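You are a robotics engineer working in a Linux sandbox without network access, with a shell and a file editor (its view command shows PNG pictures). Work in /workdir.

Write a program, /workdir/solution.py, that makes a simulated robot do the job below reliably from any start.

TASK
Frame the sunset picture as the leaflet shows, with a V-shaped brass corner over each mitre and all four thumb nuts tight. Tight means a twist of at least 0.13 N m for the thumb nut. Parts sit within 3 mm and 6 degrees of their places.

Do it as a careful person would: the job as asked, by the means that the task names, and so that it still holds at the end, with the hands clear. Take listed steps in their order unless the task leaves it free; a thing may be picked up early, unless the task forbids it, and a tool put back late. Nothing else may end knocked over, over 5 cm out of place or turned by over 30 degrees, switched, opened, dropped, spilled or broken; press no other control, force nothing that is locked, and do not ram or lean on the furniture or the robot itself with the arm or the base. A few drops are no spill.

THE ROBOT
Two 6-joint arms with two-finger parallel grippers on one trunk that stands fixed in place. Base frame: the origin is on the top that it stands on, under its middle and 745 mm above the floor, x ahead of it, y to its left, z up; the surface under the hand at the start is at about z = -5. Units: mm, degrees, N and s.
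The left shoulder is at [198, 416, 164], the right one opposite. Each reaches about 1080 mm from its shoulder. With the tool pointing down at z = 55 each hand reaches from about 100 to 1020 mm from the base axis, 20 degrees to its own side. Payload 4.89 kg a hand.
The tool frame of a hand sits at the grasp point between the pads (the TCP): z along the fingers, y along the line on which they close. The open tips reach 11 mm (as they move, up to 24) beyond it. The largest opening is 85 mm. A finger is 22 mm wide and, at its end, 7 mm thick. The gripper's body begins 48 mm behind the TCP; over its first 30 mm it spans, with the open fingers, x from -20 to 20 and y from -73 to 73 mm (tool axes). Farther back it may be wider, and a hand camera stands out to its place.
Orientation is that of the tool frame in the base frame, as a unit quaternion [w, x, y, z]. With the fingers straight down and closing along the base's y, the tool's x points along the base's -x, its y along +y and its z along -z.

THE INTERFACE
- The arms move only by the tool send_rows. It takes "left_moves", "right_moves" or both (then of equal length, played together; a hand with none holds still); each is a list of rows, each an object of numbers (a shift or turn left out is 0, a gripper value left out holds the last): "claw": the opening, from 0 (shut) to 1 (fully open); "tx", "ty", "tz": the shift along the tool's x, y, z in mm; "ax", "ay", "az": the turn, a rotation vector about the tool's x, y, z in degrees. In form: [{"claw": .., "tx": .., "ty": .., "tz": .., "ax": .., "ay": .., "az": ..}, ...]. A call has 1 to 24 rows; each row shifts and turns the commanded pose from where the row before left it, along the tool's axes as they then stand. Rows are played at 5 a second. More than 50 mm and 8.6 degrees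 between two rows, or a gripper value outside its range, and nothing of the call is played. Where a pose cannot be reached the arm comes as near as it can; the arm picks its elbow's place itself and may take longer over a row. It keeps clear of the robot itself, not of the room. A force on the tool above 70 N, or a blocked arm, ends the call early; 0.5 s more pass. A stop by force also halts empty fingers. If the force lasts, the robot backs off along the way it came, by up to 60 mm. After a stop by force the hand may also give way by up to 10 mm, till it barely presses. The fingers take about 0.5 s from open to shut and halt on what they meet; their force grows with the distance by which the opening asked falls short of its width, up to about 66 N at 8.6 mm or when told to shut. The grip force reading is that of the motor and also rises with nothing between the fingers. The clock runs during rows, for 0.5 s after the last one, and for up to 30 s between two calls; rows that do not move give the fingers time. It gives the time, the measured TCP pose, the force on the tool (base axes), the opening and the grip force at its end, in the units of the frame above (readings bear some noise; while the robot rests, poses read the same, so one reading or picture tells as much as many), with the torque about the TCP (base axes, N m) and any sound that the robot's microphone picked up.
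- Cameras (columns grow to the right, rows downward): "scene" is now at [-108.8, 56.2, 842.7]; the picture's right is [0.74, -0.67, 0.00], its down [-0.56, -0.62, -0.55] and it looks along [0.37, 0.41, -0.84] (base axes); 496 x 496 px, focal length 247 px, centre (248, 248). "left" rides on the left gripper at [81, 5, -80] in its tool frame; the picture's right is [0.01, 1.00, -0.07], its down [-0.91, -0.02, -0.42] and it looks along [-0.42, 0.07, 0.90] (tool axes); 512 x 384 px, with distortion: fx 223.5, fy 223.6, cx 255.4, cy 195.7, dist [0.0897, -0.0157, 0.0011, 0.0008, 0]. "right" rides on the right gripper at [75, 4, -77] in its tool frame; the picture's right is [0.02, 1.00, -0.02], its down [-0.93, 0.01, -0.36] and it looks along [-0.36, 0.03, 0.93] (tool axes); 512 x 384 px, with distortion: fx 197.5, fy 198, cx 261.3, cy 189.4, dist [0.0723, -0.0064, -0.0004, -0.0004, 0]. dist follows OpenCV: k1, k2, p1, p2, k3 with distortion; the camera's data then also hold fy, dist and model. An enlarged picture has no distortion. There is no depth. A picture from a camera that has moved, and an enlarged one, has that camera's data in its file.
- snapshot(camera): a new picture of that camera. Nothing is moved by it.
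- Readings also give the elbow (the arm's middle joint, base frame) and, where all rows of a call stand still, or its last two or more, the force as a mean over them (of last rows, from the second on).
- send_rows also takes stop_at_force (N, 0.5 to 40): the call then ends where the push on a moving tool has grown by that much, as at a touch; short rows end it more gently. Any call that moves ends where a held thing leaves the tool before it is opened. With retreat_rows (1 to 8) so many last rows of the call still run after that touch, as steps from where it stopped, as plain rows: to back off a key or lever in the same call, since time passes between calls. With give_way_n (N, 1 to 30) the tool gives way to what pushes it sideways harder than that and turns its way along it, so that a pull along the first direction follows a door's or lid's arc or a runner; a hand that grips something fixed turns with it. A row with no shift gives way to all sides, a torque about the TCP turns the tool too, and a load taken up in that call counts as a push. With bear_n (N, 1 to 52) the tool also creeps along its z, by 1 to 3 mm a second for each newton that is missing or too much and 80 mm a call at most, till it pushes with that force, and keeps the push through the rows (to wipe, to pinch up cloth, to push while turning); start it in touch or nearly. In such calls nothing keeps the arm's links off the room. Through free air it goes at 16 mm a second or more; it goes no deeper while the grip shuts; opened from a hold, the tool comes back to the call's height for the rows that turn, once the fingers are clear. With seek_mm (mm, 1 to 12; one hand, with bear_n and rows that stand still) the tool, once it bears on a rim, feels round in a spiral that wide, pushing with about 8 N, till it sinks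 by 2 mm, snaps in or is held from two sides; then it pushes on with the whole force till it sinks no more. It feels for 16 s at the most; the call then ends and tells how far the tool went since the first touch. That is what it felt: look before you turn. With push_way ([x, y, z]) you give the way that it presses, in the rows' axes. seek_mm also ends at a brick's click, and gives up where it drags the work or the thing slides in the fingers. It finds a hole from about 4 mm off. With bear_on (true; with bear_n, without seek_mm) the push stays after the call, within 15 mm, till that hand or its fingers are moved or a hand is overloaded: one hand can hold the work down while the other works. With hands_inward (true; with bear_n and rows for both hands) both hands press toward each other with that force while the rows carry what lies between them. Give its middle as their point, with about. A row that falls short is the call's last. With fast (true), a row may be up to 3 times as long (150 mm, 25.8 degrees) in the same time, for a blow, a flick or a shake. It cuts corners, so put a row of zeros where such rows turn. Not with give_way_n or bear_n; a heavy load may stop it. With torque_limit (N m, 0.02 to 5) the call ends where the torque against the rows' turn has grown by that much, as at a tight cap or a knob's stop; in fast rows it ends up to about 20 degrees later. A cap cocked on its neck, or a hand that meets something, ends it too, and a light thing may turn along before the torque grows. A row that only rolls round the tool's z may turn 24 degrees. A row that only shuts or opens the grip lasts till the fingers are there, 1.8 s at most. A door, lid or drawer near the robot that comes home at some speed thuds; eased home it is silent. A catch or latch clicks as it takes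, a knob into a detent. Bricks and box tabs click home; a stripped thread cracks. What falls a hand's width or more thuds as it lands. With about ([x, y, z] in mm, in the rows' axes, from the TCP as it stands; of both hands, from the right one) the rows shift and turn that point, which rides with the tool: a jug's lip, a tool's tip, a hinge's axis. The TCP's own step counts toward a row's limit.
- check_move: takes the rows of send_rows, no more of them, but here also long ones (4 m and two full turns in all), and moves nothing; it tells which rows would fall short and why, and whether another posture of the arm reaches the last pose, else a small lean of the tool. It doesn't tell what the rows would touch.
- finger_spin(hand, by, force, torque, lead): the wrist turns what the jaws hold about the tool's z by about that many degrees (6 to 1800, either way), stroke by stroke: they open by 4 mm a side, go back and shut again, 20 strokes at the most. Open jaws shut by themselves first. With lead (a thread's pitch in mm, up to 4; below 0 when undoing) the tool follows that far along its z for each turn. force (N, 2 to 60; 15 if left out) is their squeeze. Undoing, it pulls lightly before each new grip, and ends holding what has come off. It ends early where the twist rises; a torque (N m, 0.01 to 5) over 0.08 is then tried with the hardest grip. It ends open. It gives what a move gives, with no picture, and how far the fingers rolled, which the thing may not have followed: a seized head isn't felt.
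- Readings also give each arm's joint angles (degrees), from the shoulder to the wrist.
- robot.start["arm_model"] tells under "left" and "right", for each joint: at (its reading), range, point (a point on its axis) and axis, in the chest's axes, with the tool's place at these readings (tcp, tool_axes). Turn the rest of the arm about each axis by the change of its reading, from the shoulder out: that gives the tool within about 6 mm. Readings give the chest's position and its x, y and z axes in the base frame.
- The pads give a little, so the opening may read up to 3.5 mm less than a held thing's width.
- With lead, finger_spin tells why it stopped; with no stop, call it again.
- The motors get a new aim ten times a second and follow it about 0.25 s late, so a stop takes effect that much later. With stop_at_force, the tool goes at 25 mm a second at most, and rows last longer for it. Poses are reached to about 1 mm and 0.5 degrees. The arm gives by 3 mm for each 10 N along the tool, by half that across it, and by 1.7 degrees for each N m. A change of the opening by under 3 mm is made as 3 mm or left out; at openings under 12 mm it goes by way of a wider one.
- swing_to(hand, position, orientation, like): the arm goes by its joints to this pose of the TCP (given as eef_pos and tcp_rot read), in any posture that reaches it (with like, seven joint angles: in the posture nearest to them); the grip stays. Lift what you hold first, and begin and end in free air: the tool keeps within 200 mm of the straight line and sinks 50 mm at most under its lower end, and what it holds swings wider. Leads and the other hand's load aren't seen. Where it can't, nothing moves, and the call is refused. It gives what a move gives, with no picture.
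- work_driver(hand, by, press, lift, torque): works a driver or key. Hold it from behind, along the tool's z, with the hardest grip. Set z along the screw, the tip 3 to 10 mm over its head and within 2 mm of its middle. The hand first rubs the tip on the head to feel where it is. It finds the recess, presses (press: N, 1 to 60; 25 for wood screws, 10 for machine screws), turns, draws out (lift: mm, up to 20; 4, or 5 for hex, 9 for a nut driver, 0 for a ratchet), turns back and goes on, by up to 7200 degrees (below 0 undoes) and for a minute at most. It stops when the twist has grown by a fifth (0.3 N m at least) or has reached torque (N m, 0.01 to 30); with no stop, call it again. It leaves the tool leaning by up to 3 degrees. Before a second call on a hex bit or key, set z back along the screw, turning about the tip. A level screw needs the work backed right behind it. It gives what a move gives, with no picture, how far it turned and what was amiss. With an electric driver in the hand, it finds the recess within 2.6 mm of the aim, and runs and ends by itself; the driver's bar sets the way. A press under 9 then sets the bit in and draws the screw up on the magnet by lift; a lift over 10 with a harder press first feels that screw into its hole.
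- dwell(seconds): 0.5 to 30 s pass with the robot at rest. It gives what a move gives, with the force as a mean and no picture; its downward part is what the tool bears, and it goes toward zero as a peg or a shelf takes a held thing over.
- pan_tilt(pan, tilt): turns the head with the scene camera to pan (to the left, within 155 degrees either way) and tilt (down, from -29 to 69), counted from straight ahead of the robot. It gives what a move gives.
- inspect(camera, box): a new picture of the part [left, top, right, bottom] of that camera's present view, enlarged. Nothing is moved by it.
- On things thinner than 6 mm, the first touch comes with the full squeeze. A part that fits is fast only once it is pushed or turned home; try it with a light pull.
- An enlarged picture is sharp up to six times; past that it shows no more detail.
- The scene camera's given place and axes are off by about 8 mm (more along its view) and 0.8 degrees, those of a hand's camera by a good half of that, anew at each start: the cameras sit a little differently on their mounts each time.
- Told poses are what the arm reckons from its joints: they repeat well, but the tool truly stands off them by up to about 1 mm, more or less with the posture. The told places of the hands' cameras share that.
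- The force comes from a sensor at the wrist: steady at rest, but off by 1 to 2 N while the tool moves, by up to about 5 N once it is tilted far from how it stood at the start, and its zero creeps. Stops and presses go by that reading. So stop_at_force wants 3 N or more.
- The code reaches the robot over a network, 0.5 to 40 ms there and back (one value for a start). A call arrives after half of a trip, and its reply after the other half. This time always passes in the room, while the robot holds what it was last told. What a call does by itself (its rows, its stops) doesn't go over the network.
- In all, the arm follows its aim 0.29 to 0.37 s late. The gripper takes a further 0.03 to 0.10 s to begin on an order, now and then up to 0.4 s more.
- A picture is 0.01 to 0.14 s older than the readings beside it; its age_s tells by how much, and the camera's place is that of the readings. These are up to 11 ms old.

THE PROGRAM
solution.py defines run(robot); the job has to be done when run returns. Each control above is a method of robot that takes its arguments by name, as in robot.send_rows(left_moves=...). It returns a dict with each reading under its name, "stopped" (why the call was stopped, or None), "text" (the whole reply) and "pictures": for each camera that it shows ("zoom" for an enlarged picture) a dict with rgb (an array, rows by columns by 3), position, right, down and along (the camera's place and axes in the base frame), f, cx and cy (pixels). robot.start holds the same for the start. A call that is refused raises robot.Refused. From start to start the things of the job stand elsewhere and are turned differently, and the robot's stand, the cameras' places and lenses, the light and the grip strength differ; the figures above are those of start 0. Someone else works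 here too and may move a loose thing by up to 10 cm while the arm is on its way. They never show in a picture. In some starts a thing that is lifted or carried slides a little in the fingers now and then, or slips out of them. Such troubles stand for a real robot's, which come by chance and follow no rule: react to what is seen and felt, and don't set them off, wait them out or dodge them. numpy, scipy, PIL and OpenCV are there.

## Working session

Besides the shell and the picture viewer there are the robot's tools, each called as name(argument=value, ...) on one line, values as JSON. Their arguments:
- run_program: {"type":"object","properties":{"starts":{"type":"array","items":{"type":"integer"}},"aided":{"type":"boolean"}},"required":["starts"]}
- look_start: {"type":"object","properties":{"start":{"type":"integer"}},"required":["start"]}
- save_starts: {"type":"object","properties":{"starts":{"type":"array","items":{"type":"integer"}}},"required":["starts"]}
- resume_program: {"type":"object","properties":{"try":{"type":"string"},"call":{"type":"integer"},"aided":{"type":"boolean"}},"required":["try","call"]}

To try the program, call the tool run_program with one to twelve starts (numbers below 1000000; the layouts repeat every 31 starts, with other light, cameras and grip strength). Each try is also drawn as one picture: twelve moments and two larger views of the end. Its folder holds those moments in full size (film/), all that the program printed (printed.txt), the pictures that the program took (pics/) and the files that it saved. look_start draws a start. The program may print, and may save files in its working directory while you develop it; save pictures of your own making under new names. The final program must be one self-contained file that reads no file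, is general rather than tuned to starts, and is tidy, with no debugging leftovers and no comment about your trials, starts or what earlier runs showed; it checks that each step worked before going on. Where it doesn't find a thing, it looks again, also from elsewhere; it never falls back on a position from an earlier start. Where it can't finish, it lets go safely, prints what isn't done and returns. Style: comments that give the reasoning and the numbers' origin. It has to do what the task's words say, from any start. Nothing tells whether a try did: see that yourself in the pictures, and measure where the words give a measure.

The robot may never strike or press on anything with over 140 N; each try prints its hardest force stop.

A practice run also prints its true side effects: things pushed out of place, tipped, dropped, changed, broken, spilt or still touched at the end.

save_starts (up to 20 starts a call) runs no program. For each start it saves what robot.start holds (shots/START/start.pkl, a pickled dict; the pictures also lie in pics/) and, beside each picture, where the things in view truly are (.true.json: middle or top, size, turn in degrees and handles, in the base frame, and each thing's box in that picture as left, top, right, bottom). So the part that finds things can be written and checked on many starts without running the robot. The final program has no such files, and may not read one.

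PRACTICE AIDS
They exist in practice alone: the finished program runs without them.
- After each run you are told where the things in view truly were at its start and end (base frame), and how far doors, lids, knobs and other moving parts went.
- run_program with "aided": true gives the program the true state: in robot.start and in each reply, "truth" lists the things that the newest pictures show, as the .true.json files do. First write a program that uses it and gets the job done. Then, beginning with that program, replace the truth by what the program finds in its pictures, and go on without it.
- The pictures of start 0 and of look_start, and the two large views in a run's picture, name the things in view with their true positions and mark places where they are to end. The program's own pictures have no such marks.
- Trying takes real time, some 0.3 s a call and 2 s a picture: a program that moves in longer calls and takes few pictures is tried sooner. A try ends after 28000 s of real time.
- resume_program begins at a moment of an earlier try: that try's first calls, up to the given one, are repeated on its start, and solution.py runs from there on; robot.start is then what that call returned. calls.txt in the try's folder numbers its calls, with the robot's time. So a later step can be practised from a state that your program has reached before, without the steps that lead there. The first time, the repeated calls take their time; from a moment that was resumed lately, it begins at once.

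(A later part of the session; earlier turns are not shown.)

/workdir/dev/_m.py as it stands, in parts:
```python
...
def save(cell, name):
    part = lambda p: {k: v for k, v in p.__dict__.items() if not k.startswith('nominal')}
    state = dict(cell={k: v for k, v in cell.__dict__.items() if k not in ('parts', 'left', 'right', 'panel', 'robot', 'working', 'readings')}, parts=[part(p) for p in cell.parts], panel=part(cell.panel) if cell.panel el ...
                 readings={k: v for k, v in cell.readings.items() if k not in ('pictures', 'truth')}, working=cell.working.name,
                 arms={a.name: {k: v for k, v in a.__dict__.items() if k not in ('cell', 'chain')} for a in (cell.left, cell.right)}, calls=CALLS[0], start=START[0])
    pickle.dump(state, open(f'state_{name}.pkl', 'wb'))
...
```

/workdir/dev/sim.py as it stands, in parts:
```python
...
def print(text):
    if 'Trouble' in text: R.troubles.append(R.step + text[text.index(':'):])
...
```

```bash
cd /workdir; ls runs/067_start464/film; cat src/d_parts.py
```

```text
00_0s.png
01_32s.png
02_77s.png
03_156s.png
04_227s.png
05_323s.png
06_497s.png
07_688s.png
08_900s.png
09_1051s.png
10_1227s.png
11_1422s.png

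# ---------------------------------------------------------------------------------------------------------------------
# The parts. Sizes were measured from calibrated close-ups, for a 200 x 150 picture; a kit is these times one scale.

SCALES = (0.89, 1.13)  # kits differ by up to 8 percent, and seem 3 larger or smaller before the table is measured
PANEL = (119.0, 94.0, 13.0)  # half length, half width, thickness
SHEET = (100.0, 75.0)  # half length and half width of picture, spacer, mount and pane; the pins leave 0.5 mm round them
PRINT = (83.0, 58.0)  # the same of the sunset, inside its white margin
THICKNESS = {'picture': 3.0, 'spacer': 5.0, 'mount': 3.0, 'pane': 3.0}
LEVEL = {'picture': 0.0, 'spacer': 3.0, 'mount': 8.0, 'pane': 11.0}  # of each sheet's underside over the panel
RACK = (50.0, 39.5, 26.0)  # half length, half width and height of the rack in which picture and pane stand
SLOT_GAP, SLOT_FLOOR = 45.0, 6.0  # between its two slots, and the height of their bottom
BAR = {'spacer': 12.0, 'mount': 23.0}  # from the outer edge to the window
STUD = (103.0, 78.0, 35.5)  # place and height of a threaded stud; a pin stands 32 mm from it along either side
PIN_GAP, PIN_HEIGHT = 32.0, 27.0  # the pins taper from 5 to 2 mm at the top, so they catch what is within 1.7 mm
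RAIL_HALF = {'long rail': 118.5, 'short rail': 93.5}
RAIL_OUT, RAIL_IN = 16.0, 10.0  # from the holes' line to the outer and the inner edge
RAIL_HEIGHT, RAIL_LIP, RAIL_FOOT = 22.0, 8.0, 12.0  # its section is an L: the thickness of its lip and of its foot
LEG_HALF, LEG_END, BRASS = 8.75, 43.75, 4.0  # a corner's leg: half its width, knee hole to its end, thickness
NUT_RADIUS, NUT_HEIGHT, DOME = 9.4, 13.5, (8.6, 11.0)  # the dome: its rim's radius and height
ORDER = ('picture', 'spacer', 'mount', 'pane', 'long rail', 'short rail', 'corner', 'nut')
UPRIGHT = ('picture', 'pane')  # these stand in the rack
LEAFLET_SLOPE = 54.0  # degrees from the level; it is 400 to 440 mm wide and up to 280 high


@functools.lru_cache(maxsize=None)
def shape_of(kind):
    """A part's outline and the boxes (low and high corner) that hold it, in its own frame.

    That frame lies in the underside: in the middle for the sheets and a nut, between the holes of a rail (y outward),
    in the knee hole of a corner (legs along -x and -y). The panel's lies in its top."""
    if kind == 'panel':
        a, b, thickness = PANEL
        studs = [((x - 3, y - 3, 0), (x + 3, y + 3, STUD[2])) for x, y in rectangle(*STUD[:2])]
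        pins = [((x - 3, y - 3, 0), (x + 3, y + 3, PIN_HEIGHT))
                for x, y in rectangle(STUD[0] - PIN_GAP, STUD[1]) + rectangle(STUD[0], STUD[1] - PIN_GAP)]
        return polygon(rectangle(a, b), 0, thickness), [((-a, -b, -thickness), (a, b, 0)), *studs, *pins]
    if kind == 'rack':
        a, b, top = RACK
        return polygon(rectangle(a, b), top, top), [((-a, -b, 0), (a, b, top))]
    if kind in THICKNESS:
        (a, b), top = SHEET, THICKNESS[kind]
        outline = polygon(rectangle(a, b), top, top)
        if kind not in BAR:
            return outline, [((-a, -b, 0), (a, b, top))]
        c, d = a - BAR[kind], b - BAR[kind]
        return (outline + polygon(rectangle(c, d)[::-1], top, top),
                [((-a, -b, 0), (a, -d, top)), ((-a, d, 0), (a, b, top)),
                 ((-a, -b, 0), (-c, b, top)), ((c, -b, 0), (a, b, top))])
    if kind in RAIL_HALF:
        half, inner = RAIL_HALF[kind], RAIL_HALF[kind] - RAIL_OUT - RAIL_IN
        corners = [(half, RAIL_OUT), (-half, RAIL_OUT), (-inner, -RAIL_IN), (inner, -RAIL_IN)]
        outline = polygon(corners, RAIL_HEIGHT, RAIL_LIP, 2.0)
        notch = half + 0.5 - RAIL_OUT  # where the stud passes through the mitre
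        outline = outline[np.hypot(np.abs(outline.points[:, 0]) - notch, outline.points[:, 1]) > 5]
        for side in (-1, 1):
            outline += circle(side * (notch - PIN_GAP), 0, RAIL_HEIGHT, 2.7, hole=True)
        return outline, [((-inner - 6, -RAIL_IN, 0), (inner + 6, RAIL_OUT, RAIL_HEIGHT)),
                         ((-half, 3, 0), (half, RAIL_OUT, RAIL_HEIGHT))]
    if kind == 'corner':
        w, e = LEG_HALF, LEG_END
        outline = polygon([(w, w), (-e, w), (-e, -w), (-w, -w), (-w, -e), (w, -e)], BRASS, BRASS, 1.5)
        for x, y in ((0, 0), (-PIN_GAP, 0), (0, -PIN_GAP)):
            outline += circle(x, y, BRASS, 3.25, hole=True)
        return outline, [((-e, -w, 0), (w, w, BRASS)), ((-w, -e, 0), (w, w, BRASS))]
    r = NUT_RADIUS
    rim = circle(0, 0, DOME[1], DOME[0], count=48, wall=DOME[1])
    rim.wall += (r - DOME[0]) * rim.outward
    return rim.solid(), [((-r, -r, 0), (r, r, NUT_HEIGHT))]


def fallen_outlines(kind):
    """How else a fallen part may look from above: a rail on its outer side or on its lip, a nut on its side."""
    if kind in RAIL_HALF:
        half, inner = RAIL_HALF[kind], RAIL_HALF[kind] - RAIL_OUT - RAIL_IN
        return [polygon([(half, 14), (-half, 14), (-half, -8), (half, -8)], 14, 14),
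                polygon([(half, 20), (-half, 20), (-half, 3), (-inner, -14), (inner, -14), (half, 3)], 12, 12)]
    return [polygon(rectangle(NUT_HEIGHT / 2, NUT_RADIUS), NUT_RADIUS, NUT_RADIUS, 1.5)] * (kind == 'nut')


class Part:
    def __init__(self, kind, pose, scale):
        self.kind, self.pose, self.scale = kind, pose, scale
        self.seat = None  # its pose on the panel, once it is there
        self.done = False  # of a sheet that was felt to lie flat, or a nut that is tight
        self.nominal, self.nominal_boxes = shape_of(kind)

    @property
    def outline(self):
        return self.nominal.scaled(self.scale)

    @property
    def boxes(self):
        return np.array(self.nominal_boxes, float) * self.scale

    @property
    def centre(self):
        return apply(self.pose, self.boxes.mean((0, 1)))

    @property
    def stands(self):
        return tilt_of(self.pose) > 60

    def bodies(self):
        return [apply(self.pose, box_corners(*box)) for box in self.boxes]

    def hull(self):
        """Points all over the part, in its own frame, no more than 40 mm apart."""
        grids = [[np.linspace(a, b, 2 + int((b - a) / 40)) for a, b in zip(*box)] for box in self.boxes]
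        return np.concatenate([np.array(list(itertools.product(*grid))) for grid in grids])

    def distance(self, points, axes=3):
        """How far points are from the part; with two axes, as seen from above."""
        local = apply(inverse(self.pose), points)[..., :axes]
        return np.min([box_distance(local, *box) for box in self.boxes[..., :axes]], axis=0)


def box_distance(points, low, high):
    beyond = np.maximum(low - points, points - high)
    return np.linalg.norm(np.maximum(beyond, 0), axis=-1) + np.minimum(beyond.max(-1), 0)


def seats_of(kind, scale):
    """The places for a kind of part on the panel. Each entry lists the turns in which the part fits there."""
    if kind in THICKNESS:
        return [[lying(0, 0, LEVEL[kind] * scale, yaw) for yaw in (0, 180)]]
    if kind in RAIL_HALF:
        yaws, out = ((0, 180), STUD[1]) if kind == 'long rail' else ((90, 270), STUD[0])
        return [[turn('z', yaw) @ shift(y=out * scale)] for yaw in yaws]
    studs = zip(rectangle(STUD[0] * scale, STUD[1] * scale), (180, 270, 0, 90))
    if kind == 'corner':
        return [[lying(x, y, RAIL_HEIGHT * scale, yaw)] for (x, y), yaw in studs]
    return [[lying(x, y, (RAIL_HEIGHT + BRASS) * scale, yaw) for yaw in range(0, 360, 45)] for (x, y), _ in studs]
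```

View /workdir/runs/067_start464/film.png

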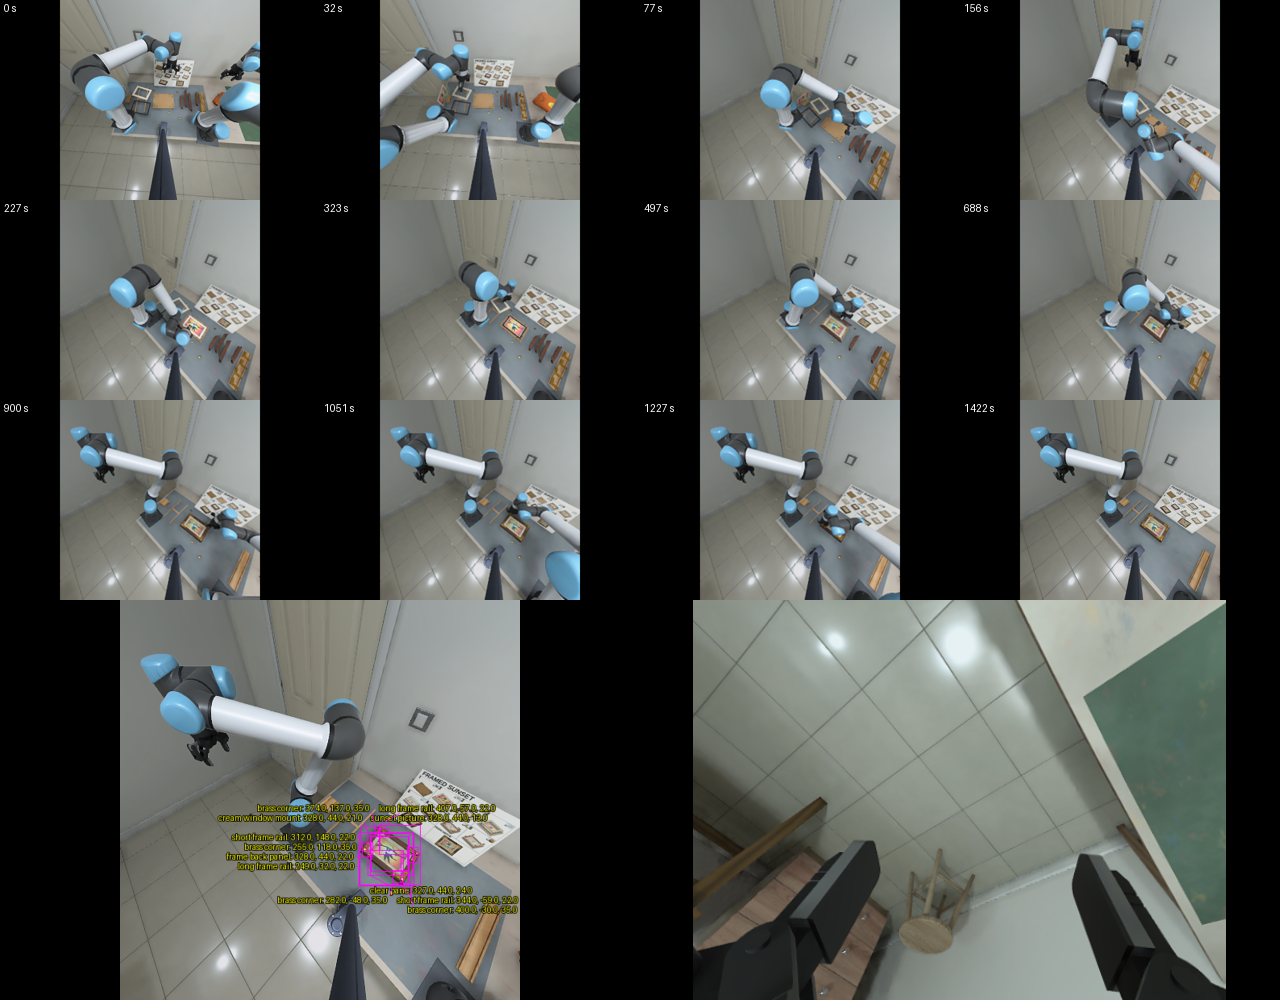

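```bash
cd /workdir && python3 - <<'E'
import glob
from PIL import Image, ImageDraw
M=Image.new('RGB',(3*420,2*420-100))
for k,s in enumerate((464,461,444)):
    im=Image.open(sorted(glob.glob(f'runs/067_start{s}/film/*.png'))[-1]); print(im.size)
    fs=[f for f in sorted(glob.glob(f'runs/067_start{s}/pics/*.png'),key=lambda f:int(f.split('/')[-1].split('_')[0])) if 'zoom' not in f]
    M.paste(Image.open(fs[-1]).resize((420,315)),(k*420,420))
    w,h=im.size
    M.paste(im.crop((int(w*.48),int(h*.42),int(w*.85),int(h*.79))).resize((420,420),Image.BICUBIC),(k*420,0))
M.save('dev/m.png')
E
cat src/j_nuts.py src/z_main.py
```

```text
(640, 400)
(640, 400)
(640, 400)

# ---------------------------------------------------------------------------------------------------------------------
# Tightening the nuts

# Single readings of the twist scatter by 0.03 N m, so means count: the more readings, the nearer their mean may be to
# the 0.13 asked. From about 0.2 on, weak fingers slip or the whole frame turns.
TIGHT = ((2, 0.32), (4, 0.24), (8, 0.19), (12, 0.17))


def over_stud(cell, place):
    """The tool on a stud's axis. With the tips 3.5 mm over the brass, the pads cover the nut on its whole way down."""
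    return shift(*place[:3, 3]) @ shift(z=3.5 + tip_reach(2 * NUT_RADIUS * cell.scale)) @ DOWN


def stroke_range(cell, arm, tool, room=3):
    """The widest range of the last joint in which the hand can turn about the tool's axis, or None if that is small."""
    joints = arm.chain.solve(lying(*tool[:3, 3], cell.heading(arm, tool[:3, 3])) @ DOWN)
    if joints is None or 3 * arm.chain.slack(joints) < room:
        return None
    runs = [[]]
    for angle in range(-165, 166, 15):
        joints[5] = arm.chain.roll_sign * angle
        if cell.clearance(arm, joints, parked=True) > room + 5:
            runs[-1].append(angle)
        else:
            runs.append([])
    widest = max(runs, key=len)
    return (widest[0], widest[-1]) if len(widest) > 7 else None


def twist(arm, width, room, force):
    """Turns on with about this grip force, 2 degrees at a time. True once the nut is tight, False if it runs freely."""
    zeros, twists = [], []
    for _ in range(4):
        arm.play([arm.aim])
        zeros.append(arm.torque[2])
    for squeeze in (2.5, 5.5, 9):  # no harder than need be: hard pads chatter on the knurl and shake the frame along
        arm.grip(width - squeeze)
        if arm.reading('grip_force') > force:
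            break
    for _ in range(int(room / 2)):
        arm.play([arm.aim @ turn('z', 2)] * 2)
        twists.append(arm.torque[2] - np.mean(zeros))
        if any(len(twists) >= count and np.mean(twists[-count:]) > enough for count, enough in TIGHT):
            log('twists', squeeze, arm.reading('grip_force'), np.array(twists))
            return True
        if len(twists) >= 16 and np.mean(twists[-8:]) < 0.04:
            break
    log('twists', squeeze, arm.reading('grip_force'), np.array(twists))
    return False


def tighten(cell, nut):
    """Runs a nut down in strokes with a light grip, and then tightens it. It has about 8 turns to go."""
    width, tool = grip_width(nut), over_stud(cell, nut.pose)
    ranges = [(arm, stroke_range(cell, arm, tool)) for arm in cell.arms]
    arm, span = next((pair for pair in ranges if pair[1]), (None, None))
    if arm is None:
        raise Trouble('neither hand can turn this nut')
    cell.change_to(arm)
    joints = arm.chain.solve(lying(*tool[:3, 3], cell.heading(arm, tool[:3, 3])) @ DOWN)
    joints[5] = arm.chain.roll_sign * np.clip(arm.chain.roll_sign * arm.joints[5], *span)
    tool = arm.chain.forward(joints)
    cell.travel(arm, shift(z=30) @ tool, opening=width + 10)
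    if arm.lower(tool, step=4) and arm.pose[2, 3] > tool[2, 3] + 2:
        raise Trouble('the fingers met something beside the nut')
    turned, force = 0, 33
    while turned < 12 * 360 and not nut.done:
        arm.roll(span[0], advance=round(arm.aim[2, 3] - tool[2, 3], 1))
        arm.grip(width - 2.5)
        if abs(arm.opening - width) > 1.7:
            raise cell.unseat(nut, 'is not on its stud')
        stiff = arm.roll(span[1], advance=1.2, torque_limit=0.08)  # the advance presses the nut into its thread
        turned += arm.chain.roll_sign * arm.joints[5] - span[0]
        log('stroke', round(turned), stiff, arm.opening, arm.force, arm.torque[2])
        arm.grip(width + 8)
        if stiff:
            arm.roll(span[0], advance=round(arm.aim[2, 3] - tool[2, 3], 1))
            nut.done, force = twist(arm, width, min(span[1] - span[0], 80), force), force + 8
            turned += arm.chain.roll_sign * arm.joints[5] - span[0]
            arm.grip(width + 8)
    arm.rise(45)
    if not nut.done:
        raise Trouble('the nut does not get tight')


def slide_frame(cell):
    """Slides the frame by one of its rails, if a stud stands so close to a base that no hand can turn a nut on it."""
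    studs = [turns[0] for turns in cell.free_seats('nut')] + [nut.seat for nut in cell.seated('nut') if not nut.done]

    @functools.lru_cache(maxsize=None)
    def workable(x, y, z, room):
        return any(stroke_range(cell, arm, over_stud(cell, shift(x, y, z)), room) for arm in cell.arms)

    def all_workable(pose, room, grid):
        places = [(pose @ stud)[:3, 3] for stud in studs]
        return all(workable(*np.round(place[:2] / grid) * grid, round(place[2]), room) for place in places)

    pictures = find_panel_again(cell, cell.working)  # it may have turned along with the last nut
    if all_workable(cell.panel.pose, 6, 1):
        return
    start = cell.panel.pose
    mat = bare_mat(cell, pictures, start[:3, 3], 4)
    things = mat.points[(mat.values < 0.5) & (cell.panel.distance(mat.points, axes=2) > 15)]
    moves = []
    for x, y, yaw in itertools.product(range(-140, 141, 10), range(-140, 141, 10), range(-24, 25, 8)):
        moves.append((np.hypot(x, y) + abs(yaw), start @ lying(x, y, 0, yaw)))
    plans = []
    for cost, goal in sorted(moves, key=lambda move: move[0]):
        if plans and cost > -best_first(plans)[0][0]:
            break
        if all_workable(goal, 14, 5):
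            swept = np.min([Part('panel', between(start, goal, share), cell.scale).distance(things, axes=2)
                            for share in (0.25, 0.5, 0.75, 1)], axis=0)
            for arm, rail in itertools.product(cell.arms, cell.seated(*RAIL_HALF)):
                for grip, extra in grips_of(rail, 0)[:2]:
                    if cell.ease(arm, [pose @ rail.seat @ grip for pose in (shift(z=40) @ start, start, goal)]) > 8:
                        extra += 20 * (arm is not cell.working) + 2 * (rail.kind == 'short rail')
                        plans.append((-cost - extra - 4 * np.sum(swept < 10), arm, rail, grip, goal))
    if not plans:
        raise Trouble('there is no place for the frame at which all its nuts can be turned')
    _, arm, rail, grip, goal = best_first(plans)[0]
    log('slide', best_first(plans)[0][0], arm.name, rail.kind, six_of(inverse(start) @ goal))
    cell.change_to(arm)
    hold, width = rail.seat @ grip, grip_width(rail)
    cell.travel(arm, shift(z=25) @ start @ hold, opening=width + 10)
    if arm.lower(start @ hold) and arm.pose[2, 3] > (start @ hold)[2, 3] + 2.5:
        raise Trouble('the fingers met something beside the rail')
    arm.grip(0)
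    hold, count = inverse(start) @ arm.aim, int(max(apart(start, goal)[0] / 4, apart(start, goal)[1] / 2)) + 1
    arm.play([between(start, goal, (i + 1) / count) @ hold for i in range(count)], stop_at_force=25)
    log('slid', arm.force, arm.torque)
    cell.set_panel(lying(*(arm.pose @ inverse(hold))[:2, 3], start[2, 3], yaw_of(arm.pose @ inverse(hold))))
    arm.grip(width + 8)
    arm.rise(40)
    find_panel_again(cell, arm)
    if not all_workable(cell.panel.pose, 6, 1):
        raise Trouble('the frame did not slide far enough')


def screw_on(cell):
    slide_frame(cell)
    if all(nut.done for nut in cell.seated('nut')):
        put_flat(cell, 'nut')
    tighten(cell, cell.seated('nut')[-1])


# ---------------------------------------------------------------------------------------------------------------------
# The job

ATTEMPTS = 9
STEPS = [('finding the kit', get_ready), ('measuring the right camera', call_in_right),
         ('the picture', lay_sheet, 'picture'), ('finding the pane', look_at_pane),
         ('the spacer', put_card, 'spacer'), ('the window mount', put_card, 'mount'), ('the pane', lay_sheet, 'pane'),
         *[('a long rail', put_flat, 'long rail')] * 2, *[('a short rail', put_flat, 'short rail')] * 2,
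         ('bringing the studs within reach', slide_frame),
         *[('a brass corner', put_flat, 'corner')] * 4, *[('a thumb nut', screw_on)] * 4]


def carry_out(cell, name, step, *arguments):
    """Tries a step until it works; after each failure the hand is emptied and lifted. True if it worked."""
    for cell.attempt in range(ATTEMPTS):
        try:
            step(cell, *arguments)
            print(f'Done: {name}.')
            return True
        except Exception as trouble:  # besides Trouble, a fit may break down on pictures that show nothing of use
            print(f'Trouble with {name}: {trouble}.')
        for _ in range(2):  # the part may slip while it is being put back
            try:
                let_go(cell, cell.working)
                break
            except Exception as trouble:
                print(f'Trouble letting go: {trouble}.')
    return False


def run(robot):
    cell = Cell(robot)
    for index, step in enumerate(STEPS):
        if not carry_out(cell, *step):
            print('Not done: ' + ', '.join(name for name, *_ in STEPS[index:]) + '.')
            break
    carry_out(cell, 'taking the hands clear', lambda cell: cell.park(cell.working))
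```

View /workdir/dev/m.png

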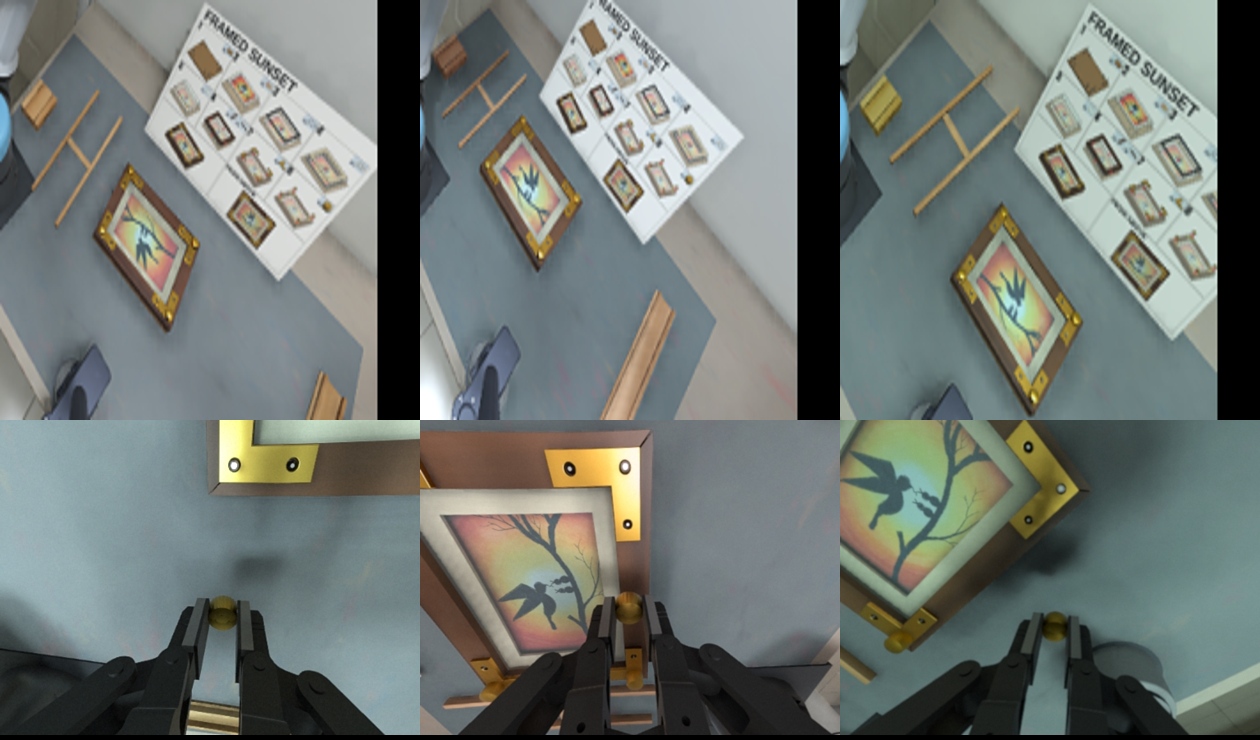

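```bash
cd /workdir; ls runs/067_start464/pics | grep zoom.png | tr '\n' ' '; grep -n -v -E "send_rows|snapshot|inspect" runs/067_start464/calls.txt | head
```

```text
128_zoom.png 244_zoom.png 411_zoom.png 415_zoom.png 419_zoom.png 435_zoom.png 439_zoom.png 443_zoom.png 450_zoom.png 454_zoom.png 455_zoom.png 473_zoom.png 477_zoom.png 481_zoom.png 490_zoom.png 494_zoom.png 495_zoom.png 509_zoom.png 513_zoom.png 517_zoom.png 525_zoom.png 529_zoom.png 530_zoom.png 543_zoom.png 547_zoom.png 551_zoom.png 558_zoom.png 562_zoom.png 563_zoom.png 579_zoom.png 583_zoom.png 587_zoom.png 594_zoom.png 598_zoom.png 599_zoom.png 674_zoom.png 678_zoom.png 682_zoom.png 689_zoom.png 693_zoom.png 694_zoom.png 771_zoom.png 775_zoom.png 779_zoom.png 786_zoom.png 790_zoom.png 791_zoom.png 867_zoom.png 871_zoom.png 875_zoom.png 883_zoom.png 887_zoom.png 888_zoom.png 27:27 37.2 s pan_tilt
28:28 38.3 s dwell
```

```bash
cd /workdir && python3 - <<'E'
import glob
from PIL import Image, ImageDraw
ns=[411,435,439,443,450,473,477,481,490,509,513,517]
M=Image.new('RGB',(4*340,3*255))
for k,n in enumerate(ns):
    im=Image.open(f'runs/067_start464/pics/{n}_zoom.png').resize((340,255),Image.LANCZOS); ImageDraw.Draw(im).text((3,3),str(n),fill='red')
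    M.paste(im,(k%4*340,k//4*255))
M.save('dev/m.png')
E
```

```text
(no output)
```

View /workdir/dev/m.png

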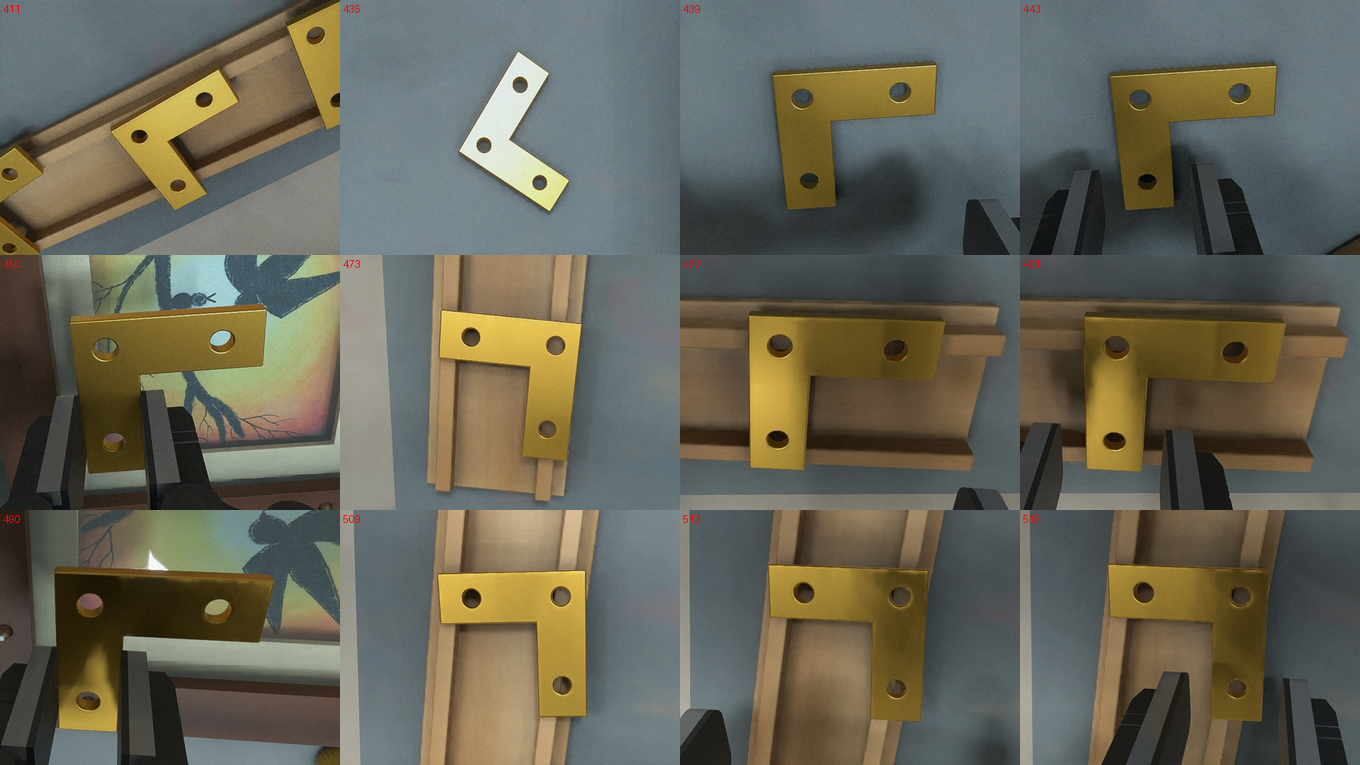

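```bash
cd /workdir
cmp solution.py old/final_v3.py && echo same
```

```text
same
```

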